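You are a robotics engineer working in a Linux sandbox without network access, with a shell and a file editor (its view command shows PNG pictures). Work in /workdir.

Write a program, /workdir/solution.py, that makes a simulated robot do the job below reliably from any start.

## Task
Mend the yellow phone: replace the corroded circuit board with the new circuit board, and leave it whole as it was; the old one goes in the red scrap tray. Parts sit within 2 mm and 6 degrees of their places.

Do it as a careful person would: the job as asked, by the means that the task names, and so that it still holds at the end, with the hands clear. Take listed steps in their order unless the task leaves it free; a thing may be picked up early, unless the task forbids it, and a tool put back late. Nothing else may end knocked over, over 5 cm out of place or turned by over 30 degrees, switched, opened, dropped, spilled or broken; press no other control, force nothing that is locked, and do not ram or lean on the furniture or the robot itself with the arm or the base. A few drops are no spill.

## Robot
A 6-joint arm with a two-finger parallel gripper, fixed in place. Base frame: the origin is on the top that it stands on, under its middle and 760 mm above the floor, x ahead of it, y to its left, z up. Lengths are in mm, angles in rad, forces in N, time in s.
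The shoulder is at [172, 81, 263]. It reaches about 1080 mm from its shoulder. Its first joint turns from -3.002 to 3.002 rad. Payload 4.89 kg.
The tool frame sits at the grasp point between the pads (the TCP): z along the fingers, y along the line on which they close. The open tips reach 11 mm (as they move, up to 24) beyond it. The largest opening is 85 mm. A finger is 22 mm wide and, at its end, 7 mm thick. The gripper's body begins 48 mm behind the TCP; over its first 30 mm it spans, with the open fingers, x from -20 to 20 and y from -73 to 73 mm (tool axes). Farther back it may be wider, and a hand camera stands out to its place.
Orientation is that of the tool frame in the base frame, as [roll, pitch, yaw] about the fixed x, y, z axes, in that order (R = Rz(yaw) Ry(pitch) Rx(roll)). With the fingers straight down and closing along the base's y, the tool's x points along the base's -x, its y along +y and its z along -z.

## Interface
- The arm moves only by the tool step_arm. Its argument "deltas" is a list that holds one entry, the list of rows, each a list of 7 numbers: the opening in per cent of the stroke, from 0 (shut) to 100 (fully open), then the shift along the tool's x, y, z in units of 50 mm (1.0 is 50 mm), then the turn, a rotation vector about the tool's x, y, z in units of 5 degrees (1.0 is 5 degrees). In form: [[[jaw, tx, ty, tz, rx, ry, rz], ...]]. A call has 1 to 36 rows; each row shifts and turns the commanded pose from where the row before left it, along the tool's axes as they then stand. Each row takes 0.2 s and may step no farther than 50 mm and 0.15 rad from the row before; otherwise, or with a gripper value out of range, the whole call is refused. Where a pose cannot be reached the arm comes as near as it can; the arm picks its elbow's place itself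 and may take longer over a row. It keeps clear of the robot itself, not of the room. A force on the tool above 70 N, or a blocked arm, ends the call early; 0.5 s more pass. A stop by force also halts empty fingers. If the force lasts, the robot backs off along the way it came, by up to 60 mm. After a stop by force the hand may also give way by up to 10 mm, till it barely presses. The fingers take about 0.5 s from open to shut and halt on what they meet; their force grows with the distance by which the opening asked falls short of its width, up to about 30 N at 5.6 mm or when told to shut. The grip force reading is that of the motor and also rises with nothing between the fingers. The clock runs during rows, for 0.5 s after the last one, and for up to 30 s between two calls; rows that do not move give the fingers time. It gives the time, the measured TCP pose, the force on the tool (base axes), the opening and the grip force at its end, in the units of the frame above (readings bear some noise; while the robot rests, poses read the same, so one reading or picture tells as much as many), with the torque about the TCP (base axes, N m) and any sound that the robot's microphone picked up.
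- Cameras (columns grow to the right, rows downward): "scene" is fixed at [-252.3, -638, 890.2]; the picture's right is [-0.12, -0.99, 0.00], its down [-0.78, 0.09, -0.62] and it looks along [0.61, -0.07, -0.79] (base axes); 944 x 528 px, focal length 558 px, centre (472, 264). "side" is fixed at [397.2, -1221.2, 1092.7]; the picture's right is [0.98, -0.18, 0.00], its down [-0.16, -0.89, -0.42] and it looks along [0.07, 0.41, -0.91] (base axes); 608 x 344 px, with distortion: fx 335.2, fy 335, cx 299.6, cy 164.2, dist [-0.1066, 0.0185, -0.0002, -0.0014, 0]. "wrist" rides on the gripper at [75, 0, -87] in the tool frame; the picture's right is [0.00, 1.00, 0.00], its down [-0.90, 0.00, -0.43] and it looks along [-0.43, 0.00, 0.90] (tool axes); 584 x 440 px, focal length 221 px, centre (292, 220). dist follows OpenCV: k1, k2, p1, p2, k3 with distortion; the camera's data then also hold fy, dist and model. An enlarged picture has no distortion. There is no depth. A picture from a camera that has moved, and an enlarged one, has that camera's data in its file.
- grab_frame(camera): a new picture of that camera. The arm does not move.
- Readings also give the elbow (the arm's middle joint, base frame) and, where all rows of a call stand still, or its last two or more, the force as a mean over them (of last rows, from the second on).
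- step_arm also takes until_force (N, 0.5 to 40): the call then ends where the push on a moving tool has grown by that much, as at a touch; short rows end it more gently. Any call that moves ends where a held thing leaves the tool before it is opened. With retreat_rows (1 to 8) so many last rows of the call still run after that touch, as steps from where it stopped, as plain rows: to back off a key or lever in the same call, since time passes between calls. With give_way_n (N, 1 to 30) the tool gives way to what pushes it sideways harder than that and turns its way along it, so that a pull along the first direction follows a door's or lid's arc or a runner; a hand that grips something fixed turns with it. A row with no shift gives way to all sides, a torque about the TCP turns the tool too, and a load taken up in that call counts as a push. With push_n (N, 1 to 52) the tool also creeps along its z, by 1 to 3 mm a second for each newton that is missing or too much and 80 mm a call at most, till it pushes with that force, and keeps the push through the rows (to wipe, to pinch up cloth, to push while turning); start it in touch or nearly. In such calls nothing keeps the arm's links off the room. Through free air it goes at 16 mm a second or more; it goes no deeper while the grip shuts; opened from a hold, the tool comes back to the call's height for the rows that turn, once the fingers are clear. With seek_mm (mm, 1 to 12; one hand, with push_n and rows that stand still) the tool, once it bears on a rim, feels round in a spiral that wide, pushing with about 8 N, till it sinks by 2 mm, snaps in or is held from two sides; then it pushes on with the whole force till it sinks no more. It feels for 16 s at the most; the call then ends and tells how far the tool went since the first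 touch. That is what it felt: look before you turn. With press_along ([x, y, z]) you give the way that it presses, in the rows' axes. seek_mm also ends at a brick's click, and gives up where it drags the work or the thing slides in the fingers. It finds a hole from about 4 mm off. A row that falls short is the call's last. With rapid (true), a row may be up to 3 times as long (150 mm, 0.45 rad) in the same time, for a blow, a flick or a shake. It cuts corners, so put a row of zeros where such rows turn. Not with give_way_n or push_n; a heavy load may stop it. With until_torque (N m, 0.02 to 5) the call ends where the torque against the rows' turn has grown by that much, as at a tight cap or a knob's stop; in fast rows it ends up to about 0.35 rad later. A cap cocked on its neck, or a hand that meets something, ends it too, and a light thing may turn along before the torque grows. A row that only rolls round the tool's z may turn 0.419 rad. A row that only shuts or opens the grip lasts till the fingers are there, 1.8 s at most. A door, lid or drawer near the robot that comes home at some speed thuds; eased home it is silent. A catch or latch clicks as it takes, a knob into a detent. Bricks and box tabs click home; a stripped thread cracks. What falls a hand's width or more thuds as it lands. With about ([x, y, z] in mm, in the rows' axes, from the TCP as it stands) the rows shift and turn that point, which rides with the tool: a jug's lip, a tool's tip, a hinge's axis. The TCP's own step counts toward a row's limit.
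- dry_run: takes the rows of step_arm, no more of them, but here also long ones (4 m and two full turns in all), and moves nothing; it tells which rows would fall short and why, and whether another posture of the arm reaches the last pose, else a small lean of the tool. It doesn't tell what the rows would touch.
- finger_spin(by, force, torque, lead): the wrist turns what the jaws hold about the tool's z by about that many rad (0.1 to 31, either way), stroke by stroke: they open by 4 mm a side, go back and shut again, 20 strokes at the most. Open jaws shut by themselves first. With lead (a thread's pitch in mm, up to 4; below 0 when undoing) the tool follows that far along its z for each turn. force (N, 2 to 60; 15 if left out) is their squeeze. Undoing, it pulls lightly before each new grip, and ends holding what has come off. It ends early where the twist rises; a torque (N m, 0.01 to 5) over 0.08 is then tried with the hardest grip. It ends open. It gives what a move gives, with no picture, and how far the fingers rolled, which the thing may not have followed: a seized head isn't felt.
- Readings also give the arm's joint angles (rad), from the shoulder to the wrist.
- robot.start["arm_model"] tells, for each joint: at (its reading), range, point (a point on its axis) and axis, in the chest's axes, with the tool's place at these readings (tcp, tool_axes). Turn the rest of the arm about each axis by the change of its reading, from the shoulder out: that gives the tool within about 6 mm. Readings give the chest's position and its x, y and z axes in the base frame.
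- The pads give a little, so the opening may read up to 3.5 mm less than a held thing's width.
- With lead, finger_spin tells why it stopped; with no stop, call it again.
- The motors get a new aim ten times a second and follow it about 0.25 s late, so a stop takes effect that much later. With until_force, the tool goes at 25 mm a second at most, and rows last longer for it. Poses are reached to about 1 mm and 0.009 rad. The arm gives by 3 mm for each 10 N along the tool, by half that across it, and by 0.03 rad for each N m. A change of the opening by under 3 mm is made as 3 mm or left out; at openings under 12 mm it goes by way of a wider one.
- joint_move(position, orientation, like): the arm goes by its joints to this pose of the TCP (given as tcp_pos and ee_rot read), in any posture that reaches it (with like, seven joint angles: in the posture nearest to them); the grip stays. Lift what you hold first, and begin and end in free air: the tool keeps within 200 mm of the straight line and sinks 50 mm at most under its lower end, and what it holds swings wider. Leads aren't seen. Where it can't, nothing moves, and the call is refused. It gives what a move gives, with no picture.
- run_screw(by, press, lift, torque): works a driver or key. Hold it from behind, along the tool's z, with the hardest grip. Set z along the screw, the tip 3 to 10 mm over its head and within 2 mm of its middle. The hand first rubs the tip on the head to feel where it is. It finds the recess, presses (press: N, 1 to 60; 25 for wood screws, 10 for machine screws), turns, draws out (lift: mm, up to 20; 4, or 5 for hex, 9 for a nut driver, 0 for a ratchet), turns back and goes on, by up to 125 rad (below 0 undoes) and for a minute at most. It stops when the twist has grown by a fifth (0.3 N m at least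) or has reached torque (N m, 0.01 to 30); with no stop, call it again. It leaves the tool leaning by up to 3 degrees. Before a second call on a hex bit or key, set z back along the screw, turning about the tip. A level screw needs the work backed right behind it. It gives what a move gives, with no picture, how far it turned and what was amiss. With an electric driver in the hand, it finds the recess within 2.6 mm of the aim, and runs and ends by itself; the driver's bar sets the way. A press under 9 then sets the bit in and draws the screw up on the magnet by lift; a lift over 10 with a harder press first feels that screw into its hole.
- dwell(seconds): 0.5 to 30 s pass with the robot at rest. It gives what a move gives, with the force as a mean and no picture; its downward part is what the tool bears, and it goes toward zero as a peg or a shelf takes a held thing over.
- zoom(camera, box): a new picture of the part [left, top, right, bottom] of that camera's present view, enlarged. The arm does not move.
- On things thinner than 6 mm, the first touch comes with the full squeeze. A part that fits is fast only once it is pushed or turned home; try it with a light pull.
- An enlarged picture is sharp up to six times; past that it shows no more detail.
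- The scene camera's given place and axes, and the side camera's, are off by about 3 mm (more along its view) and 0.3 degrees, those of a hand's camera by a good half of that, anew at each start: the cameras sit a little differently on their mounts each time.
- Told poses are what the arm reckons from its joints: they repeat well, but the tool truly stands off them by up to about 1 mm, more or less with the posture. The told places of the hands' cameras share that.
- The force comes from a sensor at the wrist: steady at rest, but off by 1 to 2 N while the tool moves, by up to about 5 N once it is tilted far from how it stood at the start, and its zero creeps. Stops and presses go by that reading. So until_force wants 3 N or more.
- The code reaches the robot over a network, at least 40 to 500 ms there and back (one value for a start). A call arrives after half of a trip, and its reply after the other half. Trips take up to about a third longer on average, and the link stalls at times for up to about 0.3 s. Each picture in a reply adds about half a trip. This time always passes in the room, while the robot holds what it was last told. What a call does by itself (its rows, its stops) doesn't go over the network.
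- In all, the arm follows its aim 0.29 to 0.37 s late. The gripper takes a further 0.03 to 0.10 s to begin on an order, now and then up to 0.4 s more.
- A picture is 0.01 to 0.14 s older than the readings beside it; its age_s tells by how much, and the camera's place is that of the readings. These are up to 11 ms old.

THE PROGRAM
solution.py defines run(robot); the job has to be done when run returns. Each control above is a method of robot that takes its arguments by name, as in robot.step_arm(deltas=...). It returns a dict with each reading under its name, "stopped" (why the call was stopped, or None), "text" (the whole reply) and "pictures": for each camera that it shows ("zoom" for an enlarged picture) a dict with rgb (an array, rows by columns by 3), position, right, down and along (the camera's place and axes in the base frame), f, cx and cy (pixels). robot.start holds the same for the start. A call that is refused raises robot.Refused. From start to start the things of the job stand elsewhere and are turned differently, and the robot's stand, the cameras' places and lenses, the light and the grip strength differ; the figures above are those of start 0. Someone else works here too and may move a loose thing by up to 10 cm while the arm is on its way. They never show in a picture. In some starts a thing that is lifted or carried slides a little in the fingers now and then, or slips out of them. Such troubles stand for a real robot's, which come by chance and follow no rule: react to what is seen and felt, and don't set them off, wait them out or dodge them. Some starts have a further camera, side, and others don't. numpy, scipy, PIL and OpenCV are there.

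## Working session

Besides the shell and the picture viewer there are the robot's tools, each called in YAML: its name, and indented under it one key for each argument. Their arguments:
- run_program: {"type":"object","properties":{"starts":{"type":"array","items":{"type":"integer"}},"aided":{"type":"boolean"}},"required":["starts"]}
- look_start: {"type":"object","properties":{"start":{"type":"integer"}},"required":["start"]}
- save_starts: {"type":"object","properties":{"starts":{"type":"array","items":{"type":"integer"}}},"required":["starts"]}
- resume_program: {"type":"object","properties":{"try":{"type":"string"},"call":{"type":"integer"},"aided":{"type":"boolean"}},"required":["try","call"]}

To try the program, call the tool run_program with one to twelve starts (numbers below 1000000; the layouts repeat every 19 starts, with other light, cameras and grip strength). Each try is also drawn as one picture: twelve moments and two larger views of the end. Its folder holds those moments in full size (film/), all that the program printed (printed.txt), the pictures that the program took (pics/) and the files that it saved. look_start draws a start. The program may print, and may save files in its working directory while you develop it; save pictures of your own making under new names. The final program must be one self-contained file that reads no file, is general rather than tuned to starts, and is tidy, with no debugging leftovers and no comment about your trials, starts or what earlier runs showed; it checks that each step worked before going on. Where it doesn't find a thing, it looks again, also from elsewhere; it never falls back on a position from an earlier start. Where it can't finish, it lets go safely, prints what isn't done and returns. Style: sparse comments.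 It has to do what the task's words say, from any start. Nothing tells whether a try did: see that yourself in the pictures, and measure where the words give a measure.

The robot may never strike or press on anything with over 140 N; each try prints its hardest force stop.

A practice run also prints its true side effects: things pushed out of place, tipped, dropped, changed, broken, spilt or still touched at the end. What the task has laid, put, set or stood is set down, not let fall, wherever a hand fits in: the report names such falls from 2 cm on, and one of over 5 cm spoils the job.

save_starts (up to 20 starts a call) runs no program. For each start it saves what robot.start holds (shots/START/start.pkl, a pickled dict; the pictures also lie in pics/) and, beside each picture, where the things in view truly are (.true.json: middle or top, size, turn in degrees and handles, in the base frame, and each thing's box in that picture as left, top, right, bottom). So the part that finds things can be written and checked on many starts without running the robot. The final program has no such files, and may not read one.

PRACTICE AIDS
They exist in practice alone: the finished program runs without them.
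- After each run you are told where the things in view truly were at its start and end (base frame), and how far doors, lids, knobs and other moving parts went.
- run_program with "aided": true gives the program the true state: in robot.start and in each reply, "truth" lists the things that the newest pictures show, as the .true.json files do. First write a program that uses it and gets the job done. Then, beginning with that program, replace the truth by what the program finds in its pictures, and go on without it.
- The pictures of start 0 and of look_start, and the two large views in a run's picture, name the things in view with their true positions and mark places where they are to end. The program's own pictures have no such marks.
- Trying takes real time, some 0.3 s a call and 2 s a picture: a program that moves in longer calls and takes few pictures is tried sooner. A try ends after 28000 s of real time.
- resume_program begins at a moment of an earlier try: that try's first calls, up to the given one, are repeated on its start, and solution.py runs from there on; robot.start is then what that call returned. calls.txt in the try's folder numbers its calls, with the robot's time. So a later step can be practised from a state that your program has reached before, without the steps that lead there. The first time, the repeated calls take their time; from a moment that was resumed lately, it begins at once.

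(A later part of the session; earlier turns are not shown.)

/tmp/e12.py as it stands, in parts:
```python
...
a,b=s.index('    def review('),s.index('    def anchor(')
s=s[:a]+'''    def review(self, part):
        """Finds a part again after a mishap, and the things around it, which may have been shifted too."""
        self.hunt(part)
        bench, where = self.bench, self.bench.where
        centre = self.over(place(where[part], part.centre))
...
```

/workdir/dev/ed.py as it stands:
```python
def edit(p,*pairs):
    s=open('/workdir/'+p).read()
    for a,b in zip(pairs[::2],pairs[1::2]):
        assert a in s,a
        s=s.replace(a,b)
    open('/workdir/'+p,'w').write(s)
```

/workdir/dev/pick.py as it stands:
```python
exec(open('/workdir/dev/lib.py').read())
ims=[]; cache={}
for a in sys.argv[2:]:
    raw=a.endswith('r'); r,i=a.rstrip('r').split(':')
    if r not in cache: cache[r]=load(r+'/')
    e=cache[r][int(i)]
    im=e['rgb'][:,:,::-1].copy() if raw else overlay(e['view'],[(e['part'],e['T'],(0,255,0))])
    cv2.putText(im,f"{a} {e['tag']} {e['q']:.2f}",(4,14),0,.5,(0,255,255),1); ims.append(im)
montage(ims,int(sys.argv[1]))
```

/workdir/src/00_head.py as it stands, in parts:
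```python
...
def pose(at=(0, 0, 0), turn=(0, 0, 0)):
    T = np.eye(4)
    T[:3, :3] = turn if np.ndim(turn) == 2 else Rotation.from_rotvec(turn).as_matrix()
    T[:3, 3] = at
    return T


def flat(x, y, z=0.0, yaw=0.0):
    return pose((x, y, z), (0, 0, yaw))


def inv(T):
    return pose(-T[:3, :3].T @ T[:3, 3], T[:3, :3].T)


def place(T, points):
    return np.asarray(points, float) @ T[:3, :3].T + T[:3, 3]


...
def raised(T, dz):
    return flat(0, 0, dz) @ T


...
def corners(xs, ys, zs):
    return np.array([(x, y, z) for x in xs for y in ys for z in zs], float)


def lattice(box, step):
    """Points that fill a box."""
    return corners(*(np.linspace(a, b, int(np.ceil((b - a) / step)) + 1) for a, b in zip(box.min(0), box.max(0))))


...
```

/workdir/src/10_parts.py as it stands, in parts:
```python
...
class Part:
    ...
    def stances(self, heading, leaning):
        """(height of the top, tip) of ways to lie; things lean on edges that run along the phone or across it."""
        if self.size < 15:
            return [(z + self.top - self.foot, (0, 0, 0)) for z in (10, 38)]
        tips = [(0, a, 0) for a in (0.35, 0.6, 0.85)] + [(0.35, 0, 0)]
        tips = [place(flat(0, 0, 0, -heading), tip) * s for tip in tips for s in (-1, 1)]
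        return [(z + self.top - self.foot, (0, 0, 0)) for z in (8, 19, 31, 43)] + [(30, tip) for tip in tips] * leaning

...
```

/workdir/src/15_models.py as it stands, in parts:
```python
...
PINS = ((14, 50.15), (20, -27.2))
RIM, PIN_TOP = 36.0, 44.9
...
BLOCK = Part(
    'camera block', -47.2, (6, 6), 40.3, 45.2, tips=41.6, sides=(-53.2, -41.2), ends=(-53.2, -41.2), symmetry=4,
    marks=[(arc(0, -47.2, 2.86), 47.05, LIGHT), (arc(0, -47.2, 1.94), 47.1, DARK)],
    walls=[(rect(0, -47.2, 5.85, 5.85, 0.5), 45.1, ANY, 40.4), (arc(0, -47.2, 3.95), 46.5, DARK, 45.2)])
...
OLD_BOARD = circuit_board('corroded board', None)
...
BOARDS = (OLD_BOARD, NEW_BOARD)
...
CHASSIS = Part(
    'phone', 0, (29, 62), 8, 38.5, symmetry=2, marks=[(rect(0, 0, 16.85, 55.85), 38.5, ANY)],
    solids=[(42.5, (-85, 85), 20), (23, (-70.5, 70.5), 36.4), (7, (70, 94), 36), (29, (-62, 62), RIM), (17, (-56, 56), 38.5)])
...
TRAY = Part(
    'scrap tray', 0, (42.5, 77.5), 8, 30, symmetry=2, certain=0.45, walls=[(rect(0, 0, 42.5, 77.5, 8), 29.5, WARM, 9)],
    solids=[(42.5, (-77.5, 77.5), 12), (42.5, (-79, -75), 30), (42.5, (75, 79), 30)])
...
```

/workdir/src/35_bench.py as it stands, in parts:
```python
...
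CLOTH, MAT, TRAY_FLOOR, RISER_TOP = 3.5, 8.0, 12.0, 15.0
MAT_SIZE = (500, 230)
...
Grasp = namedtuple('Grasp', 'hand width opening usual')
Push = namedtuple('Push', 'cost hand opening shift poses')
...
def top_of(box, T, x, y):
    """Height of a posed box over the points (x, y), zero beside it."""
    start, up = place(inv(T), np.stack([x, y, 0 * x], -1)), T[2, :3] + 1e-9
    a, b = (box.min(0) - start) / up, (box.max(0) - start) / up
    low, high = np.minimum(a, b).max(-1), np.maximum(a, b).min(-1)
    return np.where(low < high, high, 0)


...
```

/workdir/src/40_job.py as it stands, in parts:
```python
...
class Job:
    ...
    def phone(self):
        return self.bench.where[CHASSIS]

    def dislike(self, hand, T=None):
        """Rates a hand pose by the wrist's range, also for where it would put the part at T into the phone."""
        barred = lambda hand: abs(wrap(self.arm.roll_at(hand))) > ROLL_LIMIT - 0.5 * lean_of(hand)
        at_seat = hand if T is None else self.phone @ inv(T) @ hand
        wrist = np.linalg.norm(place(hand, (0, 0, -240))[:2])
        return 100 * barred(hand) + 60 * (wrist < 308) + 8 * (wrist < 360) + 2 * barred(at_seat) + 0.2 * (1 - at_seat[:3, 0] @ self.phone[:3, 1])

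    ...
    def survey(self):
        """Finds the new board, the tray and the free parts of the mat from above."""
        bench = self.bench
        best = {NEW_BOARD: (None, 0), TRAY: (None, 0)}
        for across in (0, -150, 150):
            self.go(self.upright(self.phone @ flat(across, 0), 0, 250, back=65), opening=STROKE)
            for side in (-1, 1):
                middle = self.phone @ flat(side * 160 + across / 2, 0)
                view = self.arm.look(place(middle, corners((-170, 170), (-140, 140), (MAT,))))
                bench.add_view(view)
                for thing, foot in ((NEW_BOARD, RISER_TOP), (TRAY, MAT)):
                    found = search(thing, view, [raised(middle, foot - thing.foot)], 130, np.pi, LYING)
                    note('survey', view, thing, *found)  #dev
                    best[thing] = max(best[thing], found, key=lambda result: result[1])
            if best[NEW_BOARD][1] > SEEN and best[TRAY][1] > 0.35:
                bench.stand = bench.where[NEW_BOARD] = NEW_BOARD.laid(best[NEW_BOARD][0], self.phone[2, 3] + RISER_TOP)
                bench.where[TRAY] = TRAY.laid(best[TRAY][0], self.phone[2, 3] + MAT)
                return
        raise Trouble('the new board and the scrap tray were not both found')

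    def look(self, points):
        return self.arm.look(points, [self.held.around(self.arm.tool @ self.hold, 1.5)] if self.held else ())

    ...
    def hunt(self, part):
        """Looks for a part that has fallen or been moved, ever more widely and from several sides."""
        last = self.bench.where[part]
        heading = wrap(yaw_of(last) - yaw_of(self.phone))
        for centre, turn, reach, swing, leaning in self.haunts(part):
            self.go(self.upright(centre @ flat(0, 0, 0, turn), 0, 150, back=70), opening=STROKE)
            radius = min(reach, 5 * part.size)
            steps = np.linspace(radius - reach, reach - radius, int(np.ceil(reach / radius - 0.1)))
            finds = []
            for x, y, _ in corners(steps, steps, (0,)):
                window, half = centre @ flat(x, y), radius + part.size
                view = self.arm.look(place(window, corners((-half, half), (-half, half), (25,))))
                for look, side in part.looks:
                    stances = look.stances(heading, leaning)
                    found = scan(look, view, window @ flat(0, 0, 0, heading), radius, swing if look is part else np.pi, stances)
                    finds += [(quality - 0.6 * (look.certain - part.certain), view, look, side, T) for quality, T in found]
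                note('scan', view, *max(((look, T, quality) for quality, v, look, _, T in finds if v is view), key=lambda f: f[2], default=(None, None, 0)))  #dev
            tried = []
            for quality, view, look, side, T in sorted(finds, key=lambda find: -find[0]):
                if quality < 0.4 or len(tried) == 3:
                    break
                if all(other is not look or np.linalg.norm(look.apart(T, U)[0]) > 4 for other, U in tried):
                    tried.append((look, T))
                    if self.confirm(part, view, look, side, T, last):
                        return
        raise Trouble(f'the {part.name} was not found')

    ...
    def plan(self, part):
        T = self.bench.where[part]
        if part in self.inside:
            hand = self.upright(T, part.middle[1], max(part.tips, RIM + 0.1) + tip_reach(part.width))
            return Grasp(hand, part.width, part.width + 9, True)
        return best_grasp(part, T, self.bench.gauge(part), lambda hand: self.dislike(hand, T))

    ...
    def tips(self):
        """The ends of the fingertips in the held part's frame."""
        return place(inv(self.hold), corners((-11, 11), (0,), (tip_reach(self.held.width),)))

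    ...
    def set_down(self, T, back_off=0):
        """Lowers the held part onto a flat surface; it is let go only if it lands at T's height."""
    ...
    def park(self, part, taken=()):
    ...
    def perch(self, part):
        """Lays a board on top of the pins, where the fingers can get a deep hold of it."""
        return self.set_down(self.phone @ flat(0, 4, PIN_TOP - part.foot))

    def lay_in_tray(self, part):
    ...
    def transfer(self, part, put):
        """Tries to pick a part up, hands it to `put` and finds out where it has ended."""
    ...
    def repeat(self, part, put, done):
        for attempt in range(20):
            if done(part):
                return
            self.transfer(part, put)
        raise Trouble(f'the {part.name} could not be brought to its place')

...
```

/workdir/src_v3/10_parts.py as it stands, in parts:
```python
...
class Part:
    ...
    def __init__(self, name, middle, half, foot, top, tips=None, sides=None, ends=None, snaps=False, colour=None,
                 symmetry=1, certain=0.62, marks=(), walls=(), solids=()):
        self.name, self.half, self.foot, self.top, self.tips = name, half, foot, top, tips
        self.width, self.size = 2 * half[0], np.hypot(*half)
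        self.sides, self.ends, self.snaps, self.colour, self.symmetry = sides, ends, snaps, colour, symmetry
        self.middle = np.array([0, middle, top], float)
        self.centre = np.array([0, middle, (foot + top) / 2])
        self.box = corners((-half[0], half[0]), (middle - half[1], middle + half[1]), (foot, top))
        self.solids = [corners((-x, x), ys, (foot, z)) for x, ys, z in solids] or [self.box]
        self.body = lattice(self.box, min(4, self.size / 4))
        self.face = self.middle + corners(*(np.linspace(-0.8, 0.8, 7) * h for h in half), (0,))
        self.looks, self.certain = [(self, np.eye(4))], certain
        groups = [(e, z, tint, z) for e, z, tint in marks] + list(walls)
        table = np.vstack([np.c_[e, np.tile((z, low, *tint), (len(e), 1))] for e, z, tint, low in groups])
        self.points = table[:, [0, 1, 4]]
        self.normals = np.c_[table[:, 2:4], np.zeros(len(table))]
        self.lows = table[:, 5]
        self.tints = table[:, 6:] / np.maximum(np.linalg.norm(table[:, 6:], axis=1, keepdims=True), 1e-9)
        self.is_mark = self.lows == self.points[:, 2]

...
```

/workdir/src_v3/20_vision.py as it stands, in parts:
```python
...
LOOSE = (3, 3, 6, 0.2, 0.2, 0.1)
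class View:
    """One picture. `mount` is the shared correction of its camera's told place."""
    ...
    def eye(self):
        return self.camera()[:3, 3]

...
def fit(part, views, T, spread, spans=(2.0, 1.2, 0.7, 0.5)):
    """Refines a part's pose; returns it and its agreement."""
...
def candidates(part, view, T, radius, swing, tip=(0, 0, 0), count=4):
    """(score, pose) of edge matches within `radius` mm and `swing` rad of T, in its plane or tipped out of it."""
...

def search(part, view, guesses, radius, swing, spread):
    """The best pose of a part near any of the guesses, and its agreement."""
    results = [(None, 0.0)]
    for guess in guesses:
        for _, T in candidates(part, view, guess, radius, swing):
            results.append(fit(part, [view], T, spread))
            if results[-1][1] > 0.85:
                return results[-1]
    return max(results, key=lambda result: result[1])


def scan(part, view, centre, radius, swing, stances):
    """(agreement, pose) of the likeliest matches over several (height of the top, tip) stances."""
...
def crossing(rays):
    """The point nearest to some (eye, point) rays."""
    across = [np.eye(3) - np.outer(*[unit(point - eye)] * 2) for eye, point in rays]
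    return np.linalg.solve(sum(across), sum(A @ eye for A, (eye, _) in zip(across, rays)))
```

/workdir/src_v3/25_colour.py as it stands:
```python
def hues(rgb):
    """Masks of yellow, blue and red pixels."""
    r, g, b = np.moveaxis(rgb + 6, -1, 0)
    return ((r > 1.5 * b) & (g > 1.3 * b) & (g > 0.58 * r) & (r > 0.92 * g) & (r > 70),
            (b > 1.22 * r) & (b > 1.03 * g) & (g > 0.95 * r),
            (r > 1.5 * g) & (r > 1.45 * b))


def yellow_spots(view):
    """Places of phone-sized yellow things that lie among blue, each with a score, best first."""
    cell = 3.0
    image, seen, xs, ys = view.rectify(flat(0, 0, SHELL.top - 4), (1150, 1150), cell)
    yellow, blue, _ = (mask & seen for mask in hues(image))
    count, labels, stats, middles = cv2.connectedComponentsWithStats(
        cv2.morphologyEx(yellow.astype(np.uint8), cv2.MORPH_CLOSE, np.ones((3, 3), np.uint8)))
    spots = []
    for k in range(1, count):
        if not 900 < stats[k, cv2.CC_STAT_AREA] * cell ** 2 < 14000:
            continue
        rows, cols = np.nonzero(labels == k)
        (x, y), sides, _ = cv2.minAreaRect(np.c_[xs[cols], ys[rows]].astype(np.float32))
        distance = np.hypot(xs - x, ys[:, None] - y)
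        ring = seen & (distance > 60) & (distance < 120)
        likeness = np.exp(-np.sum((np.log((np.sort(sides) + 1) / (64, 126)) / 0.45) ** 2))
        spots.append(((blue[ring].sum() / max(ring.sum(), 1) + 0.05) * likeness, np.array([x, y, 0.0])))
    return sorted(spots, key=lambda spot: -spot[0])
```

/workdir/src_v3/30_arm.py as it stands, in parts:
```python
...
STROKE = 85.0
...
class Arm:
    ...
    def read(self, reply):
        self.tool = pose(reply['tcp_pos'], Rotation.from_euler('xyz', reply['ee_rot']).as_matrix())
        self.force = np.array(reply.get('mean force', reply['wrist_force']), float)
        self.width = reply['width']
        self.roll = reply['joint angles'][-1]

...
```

```bash
cd /workdir; sed -n 262,345p src/40_job.py; cat dev/devlog.py; cat dev/d1.py
```

```text
                before = where[mark]
                self.find(mark)
                if mark in self.inside + [CHASSIS]:
                    shift = mark.laid(where[mark], 0) @ inv(mark.laid(before, 0))
                    say('anchor', mark.name, (inv(self.phone) @ shift @ self.phone)[:3, 3], np.degrees(yaw_of(shift)))  #dev
                    where[mark] = before
                    where.update({thing: shift @ where[thing] for thing in self.inside + [CHASSIS]})
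                    return

    # handling things

    def plan(self, part):
        T = self.bench.where[part]
        if part in self.inside:
            hand = self.upright(T, part.middle[1], max(part.tips, RIM + 0.1) + tip_reach(part.width))
            return Grasp(hand, part.width, part.width + 9, True)
        return best_grasp(part, T, self.bench.gauge(part), lambda hand: self.dislike(hand, T))

    def best_remedy(self, part, *without):
        """The best push toward a place where the part can be gripped, once some other things are gone."""
        bench, start = self.bench, self.bench.where[part]
        gauge = bench.gauge(part, *without)
        ring = lattice(part.around(np.eye(4), 20), 8)

        def rate(T):
            if not bench.on_mat(part, T):
                return np.inf
            if bench.in_tray(part, T):
                return 0
            near = lambda ends: sum(max(0, 160 - 10 * np.linalg.norm(part.apart(end, T)[0])) for end in ends)
            if best_grasp(part, T, gauge, self.dislike, 6):
                return near(bench.dead_ends)
            return 100 + near(bench.dead_ends + [start]) + 30 * np.clip(-gauge(place(T, ring)[:, None]), 0, 10).mean()

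        if without and rate(start) == 0:
            return Push(0, None, None, None, [start])
        return best_push(part, start, gauge, self.dislike, rate)

    def make_room(self, part):
        """Slides a part to a better place, or first takes away what is in the way."""
        bench = self.bench
        best, obstacle = self.best_remedy(part), None
        for other in self.neighbours(part):
            movable = other not in (TRAY, *BOARDS) and bench.overlap(part, other) < 0.03
            if best.cost > 12 and movable and (part in BOARDS or self.plan(other)):
                push = self.best_remedy(part, other)
                cost = push.cost + (12 if self.plan(other) else 60)
                if cost < best.cost:
                    best, obstacle = push._replace(cost=cost), other
        if best.cost == np.inf:
            if not bench.snags:
                raise Trouble(f'the {part.name} lies where it cannot be gripped')
            bench.snags = []
        elif obstacle:
            say('clear away', obstacle.name, best.cost, loud=True)  #dev
            self.transfer(obstacle, lambda other: self.park(other, [(T, part.around(np.eye(4), 8)) for T in best.poses]))
        else:
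            say('cost', best.cost, desc_(best.poses[-1], part, self.phone))  #dev
            bench.dead_ends.append(bench.where[part])
            self.slide(part, best.hand, best.opening, best.shift)

    def slide(self, part, hand, opening, shift):
        arm, where, way = self.arm, self.bench.where, unit(shift)
        say('push', part.name, place(inv(self.phone), hand[:3, 3]).round(), (self.phone[:3, :3].T @ shift).round(), loud=True)  #dev
        before = where[part]
        self.go(hand, opening=opening)
        if not arm.touch(raised(hand, 4), force=5, step=5):
            if arm.touch(hand):
                arm.lift(0.5)
            start, end = arm.tool[:3, 3], pose(shift + 5 * way) @ arm.aim
            for jolt in range(3):
                if not arm.touch(end, force=10, step=4):
                    break
            where[part] = pose(((arm.tool[:3, 3] - start) @ way - 3) * way) @ before
            arm.move(pose(-2 * way) @ raised(arm.aim, 2))
        self.review(part)
        if np.linalg.norm(part.apart(before, where[part])[0]) < 3:
            self.bench.add_snag(hand, opening)

    def work_loose(self):
        """Pulls lightly and twists a little, so that a clipped part comes off and the holder stays put."""
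        arm = self.arm
        start, pulled = arm.tool[2, 3], raised(arm.aim, 3.2)
        for twist in (0, 0.018, -0.018, 0.03, -0.03):


import pickle
SKIP = 0
np.set_printoptions(precision=2, suppress=True, linewidth=170)
LOG, TRACE, REF, NOW, JOB = [], [], [np.eye(4)], [0, 0], [None]


def set_ref(T):
    REF[0] = T


def say(*a, loud=False):
    text = ' '.join(f'{v:.2f}' if isinstance(v, (float, np.floating)) else str(v) for v in a)
    if loud: print(f'{NOW[0]:.0f}', text)
    TRACE.append(f'## {NOW[0]:.0f} c{NOW[1]} ' + text)


def trace(r, options):
    NOW[0] = r['t']
    p = place(inv(REF[0]), r['tcp_pos'])
    TRACE.append(f"{r['t']} c{NOW[1]} {p} {r['ee_rot']} F{r['wrist_force']} M{r['wrist_torque']} w{r['width']} g{r['gripper_force']} {options or ''} {(r['stopped'] or '')[:60]} {r.get('heard', '')} |J{r['joint angles']}")
    if r['stopped'] and 'as was asked' not in r['stopped']: say('STOP', p, r['stopped'][:50], loud=True)
    if 'thud' in str(r.get('heard', '')): say('HEARD', r['heard'], loud=True)


def snapshot():
    job = JOB[0]
    name = lambda v: ('PART', v.name) if isinstance(v, Part) else v
    def enc(v):
        if isinstance(v, dict): return {name(k): enc(x) for k, x in v.items()}
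        if isinstance(v, (list, set)): return type(v)(enc(x) for x in v)
        if isinstance(v, np.ndarray): return v.copy()
        if isinstance(v, Bench): return {'BENCH': enc({k: x for k, x in vars(v).items() if k not in 'xy'})}
        return name(v)
    import zlib
    return zlib.compress(pickle.dumps(({k: enc(v) for k, v in vars(job).items() if k not in ('robot', 'arm')},
            {k: enc(v) for k, v in vars(job.arm).items() if k != 'robot'})))


def restore(robot, blob):
    import zlib
    a, b = pickle.loads(zlib.decompress(blob))
    parts = {p.name: p for p in globals().values() if isinstance(p, Part)}
    name = lambda v: parts[v[1]] if isinstance(v, tuple) and len(v) == 2 and isinstance(v[0], str) and v[0] == 'PART' else v
    def dec(v):
        if isinstance(v, dict) and 'BENCH' in v:
            bench = Bench(np.eye(4), []); vars(bench).update(dec(v['BENCH'])); return bench
        if isinstance(v, dict): return {name(k): dec(x) for k, x in v.items()}
        if isinstance(v, (list, set)): return type(v)(dec(x) for x in v)
        return name(v)
    if 'wrist' not in robot.start.get('pictures', {}):
        robot.start['pictures'] = robot.grab_frame(camera='wrist')['pictures']
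    job = Job(robot)
    vars(job).update({k: dec(v) for k, v in a.items()})
    vars(job.arm).update({k: dec(v) for k, v in b.items()})
    set_ref(job.phone)
    return job


DROPS = {}
RNG = [None]


def inject(step, kw):
    job = JOB[0]
    if RNG[0] is None:
        RNG[0] = np.random.default_rng(int(np.asarray(job.robot.start['pictures']['wrist']['rgb']).sum()) + DROPS.get('seed', 0))
    rows, rng = kw['deltas'][0], RNG[0]
    side = np.array([np.hypot(r[1], r[2]) * 50 for r in rows])
    if not job.held or side.sum() < 40:
        return step(**kw)
    key = (job.held.name, OLD_BOARD in job.inside or job.held is OLD_BOARD)
    if key in DROPS or rng.random() > DROPS.get(job.held.name, DROPS['p']):
        DROPS[key] = 0
        return step(**kw)
    DROPS[key] = 1
    d = rng.uniform(0, side.sum()); i = int(np.searchsorted(np.cumsum(side), d))
    f = (d - side[:i].sum()) / side[i]
    wide = min(100, 100 * (job.span + 4) / STROKE)
    new = [[r[0]] + [v * (i + f) / (i + 1) for v in r[1:]] for r in rows[:i + 1]] + [[wide] + rows[i][1:]]
    if i == len(side) - 2: new[-1] = [wide] + [v * (1 - f) for v in rows[i][1:]]
    new += [[wide] + [0] * 6]
    reply = step(deltas=[new])
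    say('INJECT', job.held.name, f'{d:.0f}/{side.sum():.0f}', loud=True)
    reply['stopped'] = 'injected, as was asked: the held thing left the tool'
    return reply


class Counted:
    def __init__(self, robot):
        self._r = robot
    def __getattr__(self, k):
        v = getattr(self._r, k)
        if k in ('step_arm', 'zoom', 'grab_frame', 'dwell', 'dry_run', 'joint_move'):
            def f(**kw):
                NOW[1] += 1
                if k == 'step_arm' and DROPS: return inject(v, kw)
                return v(**kw)
            return f
        return v


def watch(job):
    JOB[0] = job
    job.robot = job.arm.robot = Counted(job.robot)


def note(tag, view, part, T, q, extra='', ref=None, loud=False):
    text = ''
    if T is not None:
        D = inv(REF[0] if ref is None else ref) @ T
        text = f"{np.round(place(D, part.middle) - (part.middle if ref is not None or tag == 'placed' else 0), 1)} r{np.round(np.degrees(rotvec(D)), 1)}"
    say(f'[{len(LOG)}]', tag, part and part.name, text, float(q), extra, loud=loud)
    LOG.append(dict(tag=tag, rgb=view.rgb.astype(np.uint8), clear=np.packbits(view.clear), told=view.told, focal=view.focal, centre=view.centre, dist=view.dist,
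                    mount=view.mount.copy(), tool=getattr(view, 'tool', None), part=part and part.name, T=T, q=q, phone=REF[0], call=NOW[1], state=snapshot()))


def dump():
    pickle.dump(LOG, open('log.pkl', 'wb'))
    open('trace.txt', 'w').write('\n'.join(TRACE))


def desc_(T, part, P):
    return f"{place(inv(P) @ T, part.middle).round()} {np.degrees(rotvec(inv(P) @ T)).round()}"
DROPS.update({'p':0.3,'new board':0.6,'corroded board':0.6,'shell':0.15})
```

```bash
cd /workdir; ls runs/040_start35; grep '^##' runs/040_start35/trace.txt | tail -60 | cut -c1-200
```

```text
calls.txt
film
film.png
log.pkl
pics
printed.txt
solution.py
trace.txt
## 15 c8 [3] view shell [626.9 -19.9  54.4] r[-0.2  0.1  0. ] 1.00 
## 22 c12 calib [628.77 -19.81  -0.73] [-0.16  0.15  0.06] [ 1.92 -2.45  4.38 -0.93  0.14 -1.1 ] [np.float64(1.0), np.float64(1.0), np.float64(1.0)]
## 24 c14 [4] survey new board [-206.4   -0.8   16.7] r[ 0.1 -0.2 -0.2] 0.97 
## 24 c14 [5] survey scrap tray [-194.7  -40.6   29.7] r[ 0.1 -0.   3.1] 0.10 
## 24 c15 [6] survey new board [258.9 -21.2  16.3] r[-0.   0.5 -2.1] 0.37 
## 24 c15 [7] survey scrap tray [198.5  -0.9  29.4] r[ 0.1 -0.1  0.1] 0.59 
## 24 c15 grasp shell [ 0.    0.   57.03] [0. 0. 0.] 67
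## 30 c17 [8] see shell [ 0.2 -0.1 50.1] r[-0.2  0.2 -0. ] 1.00 
## 35 c20 pull 0 3.20 -0.10 pop
## 37 c21 spot shell -105.00 45.00 26.00
## 44 c25 set down shell 1.12 0.00 0.00
## 48 c29 [9] see shell [-105.4   45.1   22.7] r[-0.3  0.2  0. ] 1.00 
## 48 c29 grasp battery [ 0.    0.   63.88] [0. 0. 0.] 54.00
## 50 c32 [10] see battery [ 0.   8.1 47.1] r[ 0.  0. -0.] 1.00 
## 57 c35 spot battery 99.00 10.00 26.00
## 58 c37 INJECT battery 22/99
## 59 c37 SLIP battery
## 63 c40 [11] scan battery [16.9  9.  52.5] r[ -0.8 -13.1   1.9] 1.00 
## 65 c42 [12] hunt battery [17.2  9.  53.1] r[ -0.  -12.7   2. ] 0.99 1.00 gap -5.1
## 65 c42 FOUND battery [17.  9. 53.] [ -0. -13.   2.]
## 67 c44 [13] review shell [-105.7   45.    22.4] r[-0.1  0.2 -0. ] 0.98 0.98
## 67 c44 grasp battery [-0.    0.   63.88] [-0. -0. -0.] 54.00
## 69 c46 [14] see battery [17.2  8.9 52.6] r[ -0.3 -12.6   1.9] 0.99 
## 76 c50 spot battery 99.00 10.00 26.00
## 84 c54 set down battery 1.00 0.00 0.00
## 88 c58 [15] see battery [99.   9.8 14.1] r[-0.5 -0.   0.2] 1.00 
## 88 c58 grasp loudspeaker [ 0.    0.   62.46] [0. 0. 0.] 60.00
## 89 c60 [16] see loudspeaker [ 0.1 45.5 47.6] r[0.2 0.  0.1] 1.00 
## 95 c63 pull 0 2.90 0.00 pop
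## 97 c64 spot loudspeaker 99.00 83.00 23.00
## 98 c66 INJECT loudspeaker 44/106
## 99 c66 SLIP loudspeaker
## 103 c69 [17] scan loudspeaker [99.6 26.4  0.7] r[-5.4  7.7 -0.3] 0.58 
## 105 c71 [18] hunt loudspeaker [98.5 28.6 12.7] r[-9.5 15.3 -2.8] 0.48 0.54 gap -16.5
## 107 c73 [19] hunt loudspeaker [96.1 34.6 43.3] r[ -3.4 -35.7  16. ] 0.47 0.33 gap 8.5
## 109 c75 [20] hunt loudspeaker [97.3 29.4 33.3] r[-11.2 -35.   13. ] 0.51 0.37 gap -2.6
## 111 c77 [21] strays None  0.00 [array([52., 53.])]
## 112 c79 [22] scan loudspeaker [34.5 44.1 31.7] r[-40.4  45.9 -78.1] 0.41 
## 117 c81 [23] hunt loudspeaker [35.3 38.2 33.5] r[-28.6  51.1 -82.5] 0.36 0.33 gap -13.5
## 121 c83 [24] hunt loudspeaker [91.4 25.   9.3] r[22.3 -9.3  7.3] 0.28 0.43 gap -18.7
## 125 c85 [25] strays None  0.00 [array([53., 53.])]
## 126 c87 [26] scan loudspeaker [16.6 70.6 29.8] r[-55.9  -4.1 169.6] 0.42 
## 131 c89 [27] hunt loudspeaker [ 9.9 73.4  0. ] r[-44.7  10.2 169.8] 0.32 0.36 gap -55.4
## 140 c91 [28] hunt loudspeaker [30.1 56.3 22.2] r[-12.2  11.6 -85.4] 0.26 0.41 gap -24.2
## 143 c93 [29] scan loudspeaker [ 1.1 49.9 44.2] r[-2.9  1.2  0. ] 0.53 
## 147 c95 [30] hunt loudspeaker [ 0.3 48.5 45.9] r[-18.2  -6.    3.7] 0.55 0.38 gap -7.1
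## 149 c97 [31] hunt loudspeaker [  0.6 -28.2  49.9] r[16.7  2.7 -1.9] 0.45 0.35 gap -9.3
## 151 c99 [32] hunt loudspeaker [  1.1 -27.8  49.4] r[ -4.9 -14.8   2.1] 0.18 0.28 gap -12.4
## 155 c101 [33] scan loudspeaker [97.5 30.2 20.1] r[ -9.4 -34.    3.3] 0.59 
## 160 c103 [34] hunt loudspeaker [97.7 28.9 14.6] r[-12.3 -26.6   6.2] 0.52 0.48 gap -18.9
## 162 c105 [35] hunt loudspeaker [96.  31.7 27.2] r[-24.1  -1.5   0. ] 0.40 0.37 gap 2.9
## 164 c107 [36] hunt loudspeaker [96.4 41.9 67.8] r[-10.7  22.3  -5.9] 0.34 0.26 gap 38.2
## 170 c109 [37] scan loudspeaker [ 1.1 49.6 44.4] r[-2.7  2.   0.3] 0.51 
## 170 c110 [38] scan loudspeaker [ 0.9 49.8 44.4] r[-2.9  1.4  0.4] 0.52 
## 170 c111 [39] scan loudspeaker [ 0.7 49.7 43.7] r[-3.3  2.2  0.6] 0.54 
## 170 c112 [40] scan loudspeaker [-3.9 55.3 32. ] r[ 15.4   9.5 179. ] 0.50 
## 187 c114 [41] hunt loudspeaker [ 0.  48.7 46. ] r[-31.4   1.5   0.1] 0.55 0.50 gap -9.6
## 189 c116 [42] hunt loudspeaker [97.3 29.1 13.5] r[-3.   1.8 -0.4] 0.46 0.48 gap -9.0
## 192 c118 [43] hunt loudspeaker [-0.2 48.  45.2] r[-22.3   8.1  -2.3] 0.54 0.48 gap -11.5
## 192 c119 [44] end None  0.00 
```

```bash
cd /workdir; python dev/pick.py 2 040_start35:21 040_start35:22 040_start35:25 040_start35:26
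```

```text
(no output)
```

View /tmp/m.png

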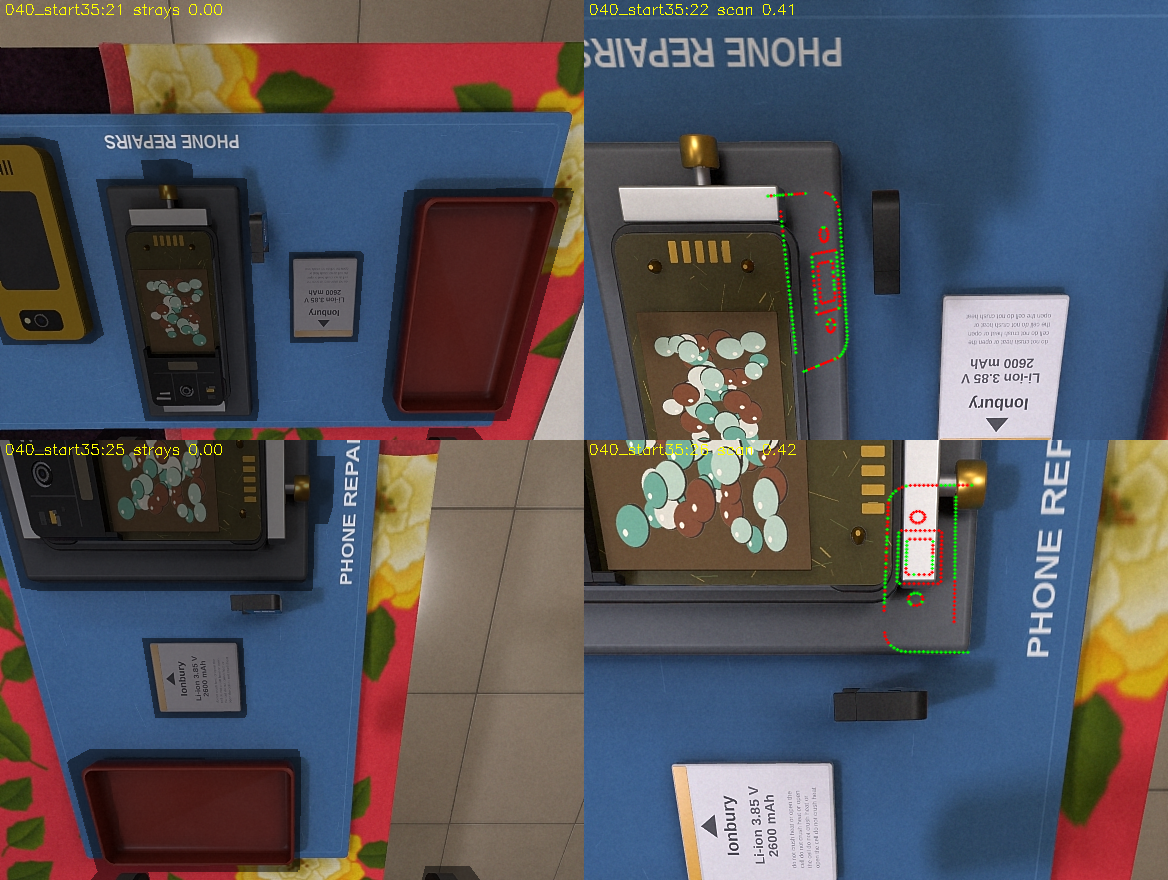

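```bash
cd /workdir; cp -r src src_v4; grep -nE '^.{121,}$' src/*.py | grep -v '#dev$' | cut -c1-220; python -m pyflakes --version 2>/dev/null; cat dev/ed.py; cat dev/st.py | head -60
```

```text
src/10_parts.py:66:        self.body, self.core = (lattice(self.around(np.eye(4), -inset), min(4, self.size / 4)) for inset in (0, self.size / 20))
src/15_models.py:53:    solids=[(42.5, (-85, 85), 20), (23, (-70.5, 70.5), 36.4), (7, (70, 94), 36), (29, (-62, 62), RIM), (17, (-56, 56), 38.5)])
src/15_models.py:54:CHASSIS.solids += [corners((s * x - 1.5, s * x + 1.5), (y - 1.5, y + 1.5), (RIM, PIN_TOP)) for x, y in PINS for s in (-1, 1)]
src/30_arm.py:36:        rows = [[100 * self.opening / STROKE, *map(float, np.r_[shift / 50, turn / np.radians(5)])] for shift, turn in rows]
src/35_bench.py:18:    fingers = [corners(np.linspace(-x, x, 3 if back else 9), s * (half + np.linspace(0, y, 3 if back else 4)), (tip - back,))
src/35_bench.py:46:        self.blue |= cv2.morphologyEx((hues(image)[1] & seen).astype(np.uint8), cv2.MORPH_CLOSE, np.ones((7, 7), np.uint8)) > 0
src/35_bench.py:47:        within, around = (cv2.boxFilter(self.blue.astype(np.float32), -1, (MAT_SIZE[0] + k, MAT_SIZE[1] + k), normalize=False,
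src/35_bench.py:50:        self.mat = (np.abs(self.x - self.x.flat[best]) <= MAT_SIZE[0] / 2) & (np.abs(self.y - self.y.flat[best]) <= MAT_SIZE[1] / 2)
src/35_bench.py:60:        return [place(self.frame, (*(middle - self.HALF), 0)) for middle, area in zip(middles[1:], stats[1:, cv2.CC_STAT_AREA])
src/35_bench.py:82:        return fixed + self.snags + [(T, box) for thing, T in self.where.items() if thing not in without for box in thing.solids]
src/35_bench.py:101:            heights[window] = np.maximum(heights[window], top_of(box, inv(self.frame) @ T, self.x[window], self.y[window]))
src/35_bench.py:170:                best, best_cost = Grasp(hand @ pose(shifts[k]), width, width + margin, usual[k] and not penalty), total[k]
src/35_bench.py:211:            found.setdefault(k, Push(0.8 * max(k, 4 - k) + abs(aside), raised(hand, height), opening, shift, poses[:k + 1]))
src/35_bench.py:225:                best = min(best, push._replace(cost=push.cost + sum(rates[end] for end in ends)), key=lambda push: push.cost)
src/35_bench.py:246:                options.append((dislike(hand) + fall + 15 * min(tip ** 2, abs(tip)) + 0.3 * abs(yaw), raised(hand, fall)))
src/40_job.py:24:        return 100 * barred(hand) + 60 * (wrist < 308) + 8 * (wrist < 360) + 2 * barred(at_seat) + 0.2 * (1 - at_seat[:3, 0] @ self.phone[:3, 1])
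src/40_job.py:68:            spots = sorted((spot for picture in pictures.values() for spot in yellow_spots(View(picture))), key=lambda s: -s[0])
src/40_job.py:152:        """Where to look for a lost part, likeliest first: (centre, turn of the hand, reach, swing, whether it may lean)."""
src/40_job.py:180:                    found = scan(look, view, window @ flat(0, 0, 0, heading), radius, swing if look is part else np.pi, stances)
src/40_job.py:181:                    finds += [(quality - 0.6 * (look.certain - part.certain), view, look, side, T) for quality, T in found]
src/40_job.py:211:        T, _ = fit(look, [view, second], pose(crossing([(view.eye(), point), (second.eye(), seen)]) - seen) @ near, LOOSE)
src/40_job.py:220:        if part in self.inside and np.abs((place(bench.where[part], part.box) - place(self.phone, part.box))[:, 2]).max() > 3:
src/40_job.py:317:            self.transfer(obstacle, lambda other: self.park(other, [(T, part.around(np.eye(4), 8)) for T in best.poses]))
src/40_job.py:412:        spread = (0.15, 3, 0.3, 0.01, 0.004, 0.01) if part is BLOCK else (0.15, 3, 1, 0.05, 0.04 if part in BOARDS else 0.004, 0.01)
src/40_job.py:416:            found, quality = max((found, quality), search(part, view, slid, 10, 0.0, spread), key=lambda result: result[1])
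src/40_job.py:429:        return (abs(hand[0, 1]) > 0.99 and hand[2, 2] < -0.99 and tips[:, 2].min() > part.tips - (1.0 if part is BLOCK else 2.0)
src/40_job.py:430:                and abs(tips[:, 1].mean() - part.middle[1]) < max(8, part.half[1] / 2.2) and self.dislike(self.phone @ hand) < 50)
src/40_job.py:483:                if np.linalg.norm(found[:2, 3] - tray[:2, 3]) < 15 and self.set_down(raised(where[TRAY], TRAY_FLOOR - part.foot), 4):
src/40_job.py:566:            return any(np.abs(heights - top).max() < 1.5 for top in (RISER_TOP, PIN_TOP)) and self.plan(part) is not None
src/40_job.py:603:            self.repeat(OLD_BOARD, lambda part: self.perch(part) or self.lay_in_tray(part), lambda part: part not in self.inside)
def edit(p,*pairs):
    s=open('/workdir/'+p).read()
    for a,b in zip(pairs[::2],pairs[1::2]):
        assert a in s,a
        s=s.replace(a,b)
    open('/workdir/'+p,'w').write(s)
exec(open('/workdir/dev/lib.py').read())
exec(open('/workdir/dev/devlog.py').read())
import pickle as pk
class Rb:
    def __init__(s): s.start=pk.load(open('/workdir/shots/1/start.pkl','rb'))
def state(run,i):
    e=load(run+'/')[i]; job=restore(Rb(),e['state'])
    if e['part'] in job.bench.where: job.bench.where[e['part']]=job.bench.settled(e['part'],e['T'])
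    return job,e
def plan(job,part):
    t=time.time(); T=job.bench.where[part]; P=job.phone; g=job.plan(part)
    print(part.name,desc(T,part,P))
    if g: print('  grasp',place(inv(T),g.hand[:3,3])-(0,part.middle[1],0),np.degrees(rotvec(inv(pose(turn=UPRIGHT))@inv(T)@g.hand)),g.opening,g.usual)
    else:
        job.slide=lambda part,hand,opening,shift: print('  push',place(inv(P),hand[:3,3]),opening,P[:3,:3].T@shift)
        try: job.make_room(part)
        except Trouble as tr: print("  ",tr)
    print('  ',round(time.time()-t,1),'s')
```

```bash
cd /workdir; cat > dev/e13.py <<'EOF'
exec(open('/workdir/dev/ed.py').read())
edit('src/10_parts.py',
"""        self.body, self.core = (lattice(self.around(np.eye(4), -inset), min(4, self.size / 4)) for inset in (0, self.size / 20))
""",
"""        self.body = lattice(self.box, min(4, self.size / 4))
        self.core = lattice(self.around(np.eye(4), -self.size / 20), min(4, self.size / 4))
""")
edit('src/15_models.py',
"""    solids=[(42.5, (-85, 85), 20), (23, (-70.5, 70.5), 36.4), (7, (70, 94), 36), (29, (-62, 62), RIM), (17, (-56, 56), 38.5)])
CHASSIS.solids += [corners((s * x - 1.5, s * x + 1.5), (y - 1.5, y + 1.5), (RIM, PIN_TOP)) for x, y in PINS for s in (-1, 1)]
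""",
"""    solids=[(42.5, (-85, 85), 20), (23, (-70.5, 70.5), 36.4), (7, (70, 94), 36),
            (29, (-62, 62), RIM), (17, (-56, 56), 38.5)])
CHASSIS.solids += [corners((-1.5, 1.5), (-1.5, 1.5), (RIM, PIN_TOP)) + (s * x, y, 0) for x, y in PINS for s in (-1, 1)]
""")
edit('src/25_colour.py', "count, labels, stats, middles =", "count, labels, stats, _ =")
edit('src/30_arm.py',
"""        rows = [[100 * self.opening / STROKE, *map(float, np.r_[shift / 50, turn / np.radians(5)])] for shift, turn in rows]
""",
"""        jaw = 100 * self.opening / STROKE
        rows = [np.r_[jaw, shift / 50, turn / np.radians(5)].tolist() for shift, turn in rows]
""")
edit('src/35_bench.py',
"""    fingers = [corners(np.linspace(-x, x, 3 if back else 9), s * (half + np.linspace(0, y, 3 if back else 4)), (tip - back,))
               for back, x, y in profile for s in (-1, 1)]
""",
"""    fingers = []
    for back, x, y in profile:
        xs, ys = np.linspace(-x, x, 3 if back else 9), half + np.linspace(0, y, 3 if back else 4)
        fingers.append(corners(xs, np.r_[-ys, ys], (tip - back,)))
""",
"""        self.blue |= cv2.morphologyEx((hues(image)[1] & seen).astype(np.uint8), cv2.MORPH_CLOSE, np.ones((7, 7), np.uint8)) > 0
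        within, around = (cv2.boxFilter(self.blue.astype(np.float32), -1, (MAT_SIZE[0] + k, MAT_SIZE[1] + k), normalize=False,
                                        borderType=cv2.BORDER_CONSTANT) for k in (1, 13))
        best = (2 * within - around).argmax()
        self.mat = (np.abs(self.x - self.x.flat[best]) <= MAT_SIZE[0] / 2) & (np.abs(self.y - self.y.flat[best]) <= MAT_SIZE[1] / 2)
""",
"""        blue = (hues(image)[1] & seen).astype(np.uint8)
        self.blue |= cv2.morphologyEx(blue, cv2.MORPH_CLOSE, np.ones((7, 7), np.uint8)) > 0
        within, around = (cv2.boxFilter(self.blue.astype(np.float32), -1, (MAT_SIZE[0] + k, MAT_SIZE[1] + k),
                                        normalize=False, borderType=cv2.BORDER_CONSTANT) for k in (1, 13))
        best = (2 * within - around).argmax()
        x, y = self.x - self.x.flat[best], self.y - self.y.flat[best]
        self.mat = (np.abs(x) <= MAT_SIZE[0] / 2) & (np.abs(y) <= MAT_SIZE[1] / 2)
""",
"""        return [place(self.frame, (*(middle - self.HALF), 0)) for middle, area in zip(middles[1:], stats[1:, cv2.CC_STAT_AREA])
""",
"""        return [place(self.frame, (*(middle - self.HALF), 0))
                for middle, area in zip(middles[1:], stats[1:, cv2.CC_STAT_AREA])
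""",
"""        return fixed + self.snags + [(T, box) for thing, T in self.where.items() if thing not in without for box in thing.solids]
""",
"""        loose = [(T, box) for thing, T in self.where.items() if thing not in without for box in thing.solids]
        return fixed + self.snags + loose
""",
"""            heights[window] = np.maximum(heights[window], top_of(box, inv(self.frame) @ T, self.x[window], self.y[window]))
""",
"""            top = top_of(box, inv(self.frame) @ T, self.x[window], self.y[window])
            heights[window] = np.maximum(heights[window], top)
""",
"""                best, best_cost = Grasp(hand @ pose(shifts[k]), width, width + margin, usual[k] and not penalty), total[k]
""",
"""                best = Grasp(hand @ pose(shifts[k]), width, width + margin, usual[k] and not penalty)
                best_cost = total[k]
""",
"""            found.setdefault(k, Push(0.8 * max(k, 4 - k) + abs(aside), raised(hand, height), opening, shift, poses[:k + 1]))
""",
"""            cost = 0.8 * max(k, 4 - k) + abs(aside)
            found.setdefault(k, Push(cost, raised(hand, height), opening, shift, poses[:k + 1]))
""",
"""                best = min(best, push._replace(cost=push.cost + sum(rates[end] for end in ends)), key=lambda push: push.cost)
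""",
"""                cost = push.cost + sum(rates[end] for end in ends)
                if cost < best.cost:
                    best = push._replace(cost=cost)
""",
"""                options.append((dislike(hand) + fall + 15 * min(tip ** 2, abs(tip)) + 0.3 * abs(yaw), raised(hand, fall)))
""",
"""                cost = dislike(hand) + fall + 15 * min(tip ** 2, abs(tip)) + 0.3 * abs(yaw)
                options.append((cost, raised(hand, fall)))
""")
edit('src/40_job.py',
"""        return 100 * barred(hand) + 60 * (wrist < 308) + 8 * (wrist < 360) + 2 * barred(at_seat) + 0.2 * (1 - at_seat[:3, 0] @ self.phone[:3, 1])
""",
"""        backward = 1 - at_seat[:3, 0] @ self.phone[:3, 1]
        return 100 * barred(hand) + 60 * (wrist < 308) + 8 * (wrist < 360) + 2 * barred(at_seat) + 0.2 * backward
""",
"""            spots = sorted((spot for picture in pictures.values() for spot in yellow_spots(View(picture))), key=lambda s: -s[0])
            for _, spot in spots[:4]:
""",
"""            spots = [spot for picture in pictures.values() for spot in yellow_spots(View(picture))]
            for _, spot in sorted(spots, key=lambda spot: -spot[0])[:4]:
""",
"""Where to look for a lost part, likeliest first: (centre, turn of the hand, reach, swing, whether it may lean).""",
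"""Where to look for a lost part, likeliest first: (centre, turn of the hand, reach, swing, may it lean).""",
"""                    stances = look.stances(heading, leaning)
                    found = scan(look, view, window @ flat(0, 0, 0, heading), radius, swing if look is part else np.pi, stances)
                    finds += [(quality - 0.6 * (look.certain - part.certain), view, look, side, T) for quality, T in found]
""",
"""                    found = scan(look, view, window @ flat(0, 0, 0, heading), radius, swing if look is part else np.pi,
                                 look.stances(heading, leaning))
                    handicap = 0.6 * (look.certain - part.certain)
                    finds += [(quality - handicap, view, look, side, T) for quality, T in found]
""",
"""        T, _ = fit(look, [view, second], pose(crossing([(view.eye(), point), (second.eye(), seen)]) - seen) @ near, LOOSE)
""",
"""        middle = crossing([(view.eye(), point), (second.eye(), seen)])
        T, _ = fit(look, [view, second], pose(middle - seen) @ near, LOOSE)
""",
"""        if part in self.inside and np.abs((place(bench.where[part], part.box) - place(self.phone, part.box))[:, 2]).max() > 3:
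""",
"""        off_seat = place(bench.where[part], part.box) - place(self.phone, part.box)
        if part in self.inside and np.abs(off_seat[:, 2]).max() > 3:
""",
"""            self.transfer(obstacle, lambda other: self.park(other, [(T, part.around(np.eye(4), 8)) for T in best.poses]))
""",
"""            lane = [(T, part.around(np.eye(4), 8)) for T in best.poses]
            self.transfer(obstacle, lambda other: self.park(other, lane))
""",
"""        spread = (0.15, 3, 0.3, 0.01, 0.004, 0.01) if part is BLOCK else (0.15, 3, 1, 0.05, 0.04 if part in BOARDS else 0.004, 0.01)
""",
"""        roll = 0.04 if part in BOARDS else 0.004
        spread = (0.15, 3, 0.3, 0.01, roll, 0.01) if part is BLOCK else (0.15, 3, 1, 0.05, roll, 0.01)
""",
"""            found, quality = max((found, quality), search(part, view, slid, 10, 0.0, spread), key=lambda result: result[1])
""",
"""            found, quality = better((found, quality), search(part, view, slid, 10, 0.0, spread))
""",
"""                    best[thing] = max(best[thing], found, key=lambda result: result[1])
""",
"""                    best[thing] = better(best[thing], found)
""",
"""        return (abs(hand[0, 1]) > 0.99 and hand[2, 2] < -0.99 and tips[:, 2].min() > part.tips - (1.0 if part is BLOCK else 2.0)
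                and abs(tips[:, 1].mean() - part.middle[1]) < max(8, part.half[1] / 2.2) and self.dislike(self.phone @ hand) < 50)
""",
"""        square = abs(hand[0, 1]) > 0.99 and hand[2, 2] < -0.99
        shallow = tips[:, 2].min() > part.tips - (1.0 if part is BLOCK else 2.0)
        central = abs(tips[:, 1].mean() - part.middle[1]) < max(8, part.half[1] / 2.2)
        return square and shallow and central and self.dislike(self.phone @ hand) < 50
""",
"""                if np.linalg.norm(found[:2, 3] - tray[:2, 3]) < 15 and self.set_down(raised(where[TRAY], TRAY_FLOOR - part.foot), 4):
""",
"""                stayed = np.linalg.norm(found[:2, 3] - tray[:2, 3]) < 15
                if stayed and self.set_down(raised(where[TRAY], TRAY_FLOOR - part.foot), 4):
""",
"""            return any(np.abs(heights - top).max() < 1.5 for top in (RISER_TOP, PIN_TOP)) and self.plan(part) is not None
""",
"""            propped = any(np.abs(heights - top).max() < 1.5 for top in (RISER_TOP, PIN_TOP))
            return propped and self.plan(part) is not None
""",
"""            self.repeat(OLD_BOARD, lambda part: self.perch(part) or self.lay_in_tray(part), lambda part: part not in self.inside)
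""",
"""            self.repeat(OLD_BOARD, lambda part: self.perch(part) or self.lay_in_tray(part),
                        lambda part: part not in self.inside)
""")
edit('src/20_vision.py',
"""def search(part, view, guesses, radius, swing, spread):
""",
"""def better(a, b):
    return b if b[1] > a[1] else a


def search(part, view, guesses, radius, swing, spread):
""",
"""    results = [(None, 0.0)]
    for guess in guesses:
        for _, T in candidates(part, view, guess, radius, swing):
            results.append(fit(part, [view], T, spread))
            if results[-1][1] > 0.85:
                return results[-1]
    return max(results, key=lambda result: result[1])
""",
"""    best = None, 0.0
    for guess in guesses:
        for _, T in candidates(part, view, guess, radius, swing):
            best = better(best, fit(part, [view], T, spread))
            if best[1] > 0.85:
                return best
    return best
""")
edit('src/25_colour.py', "each with a score, best first.", "each with a score.", "    return sorted(spots, key=lambda spot: -spot[0])\n", "    return spots\n")
EOF
python dev/e13.py; grep -nE '^.{121,}$' src/*.py | grep -v '#dev$' | cut -c1-220; python dev/build.py
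```

```text
1718 lines
```

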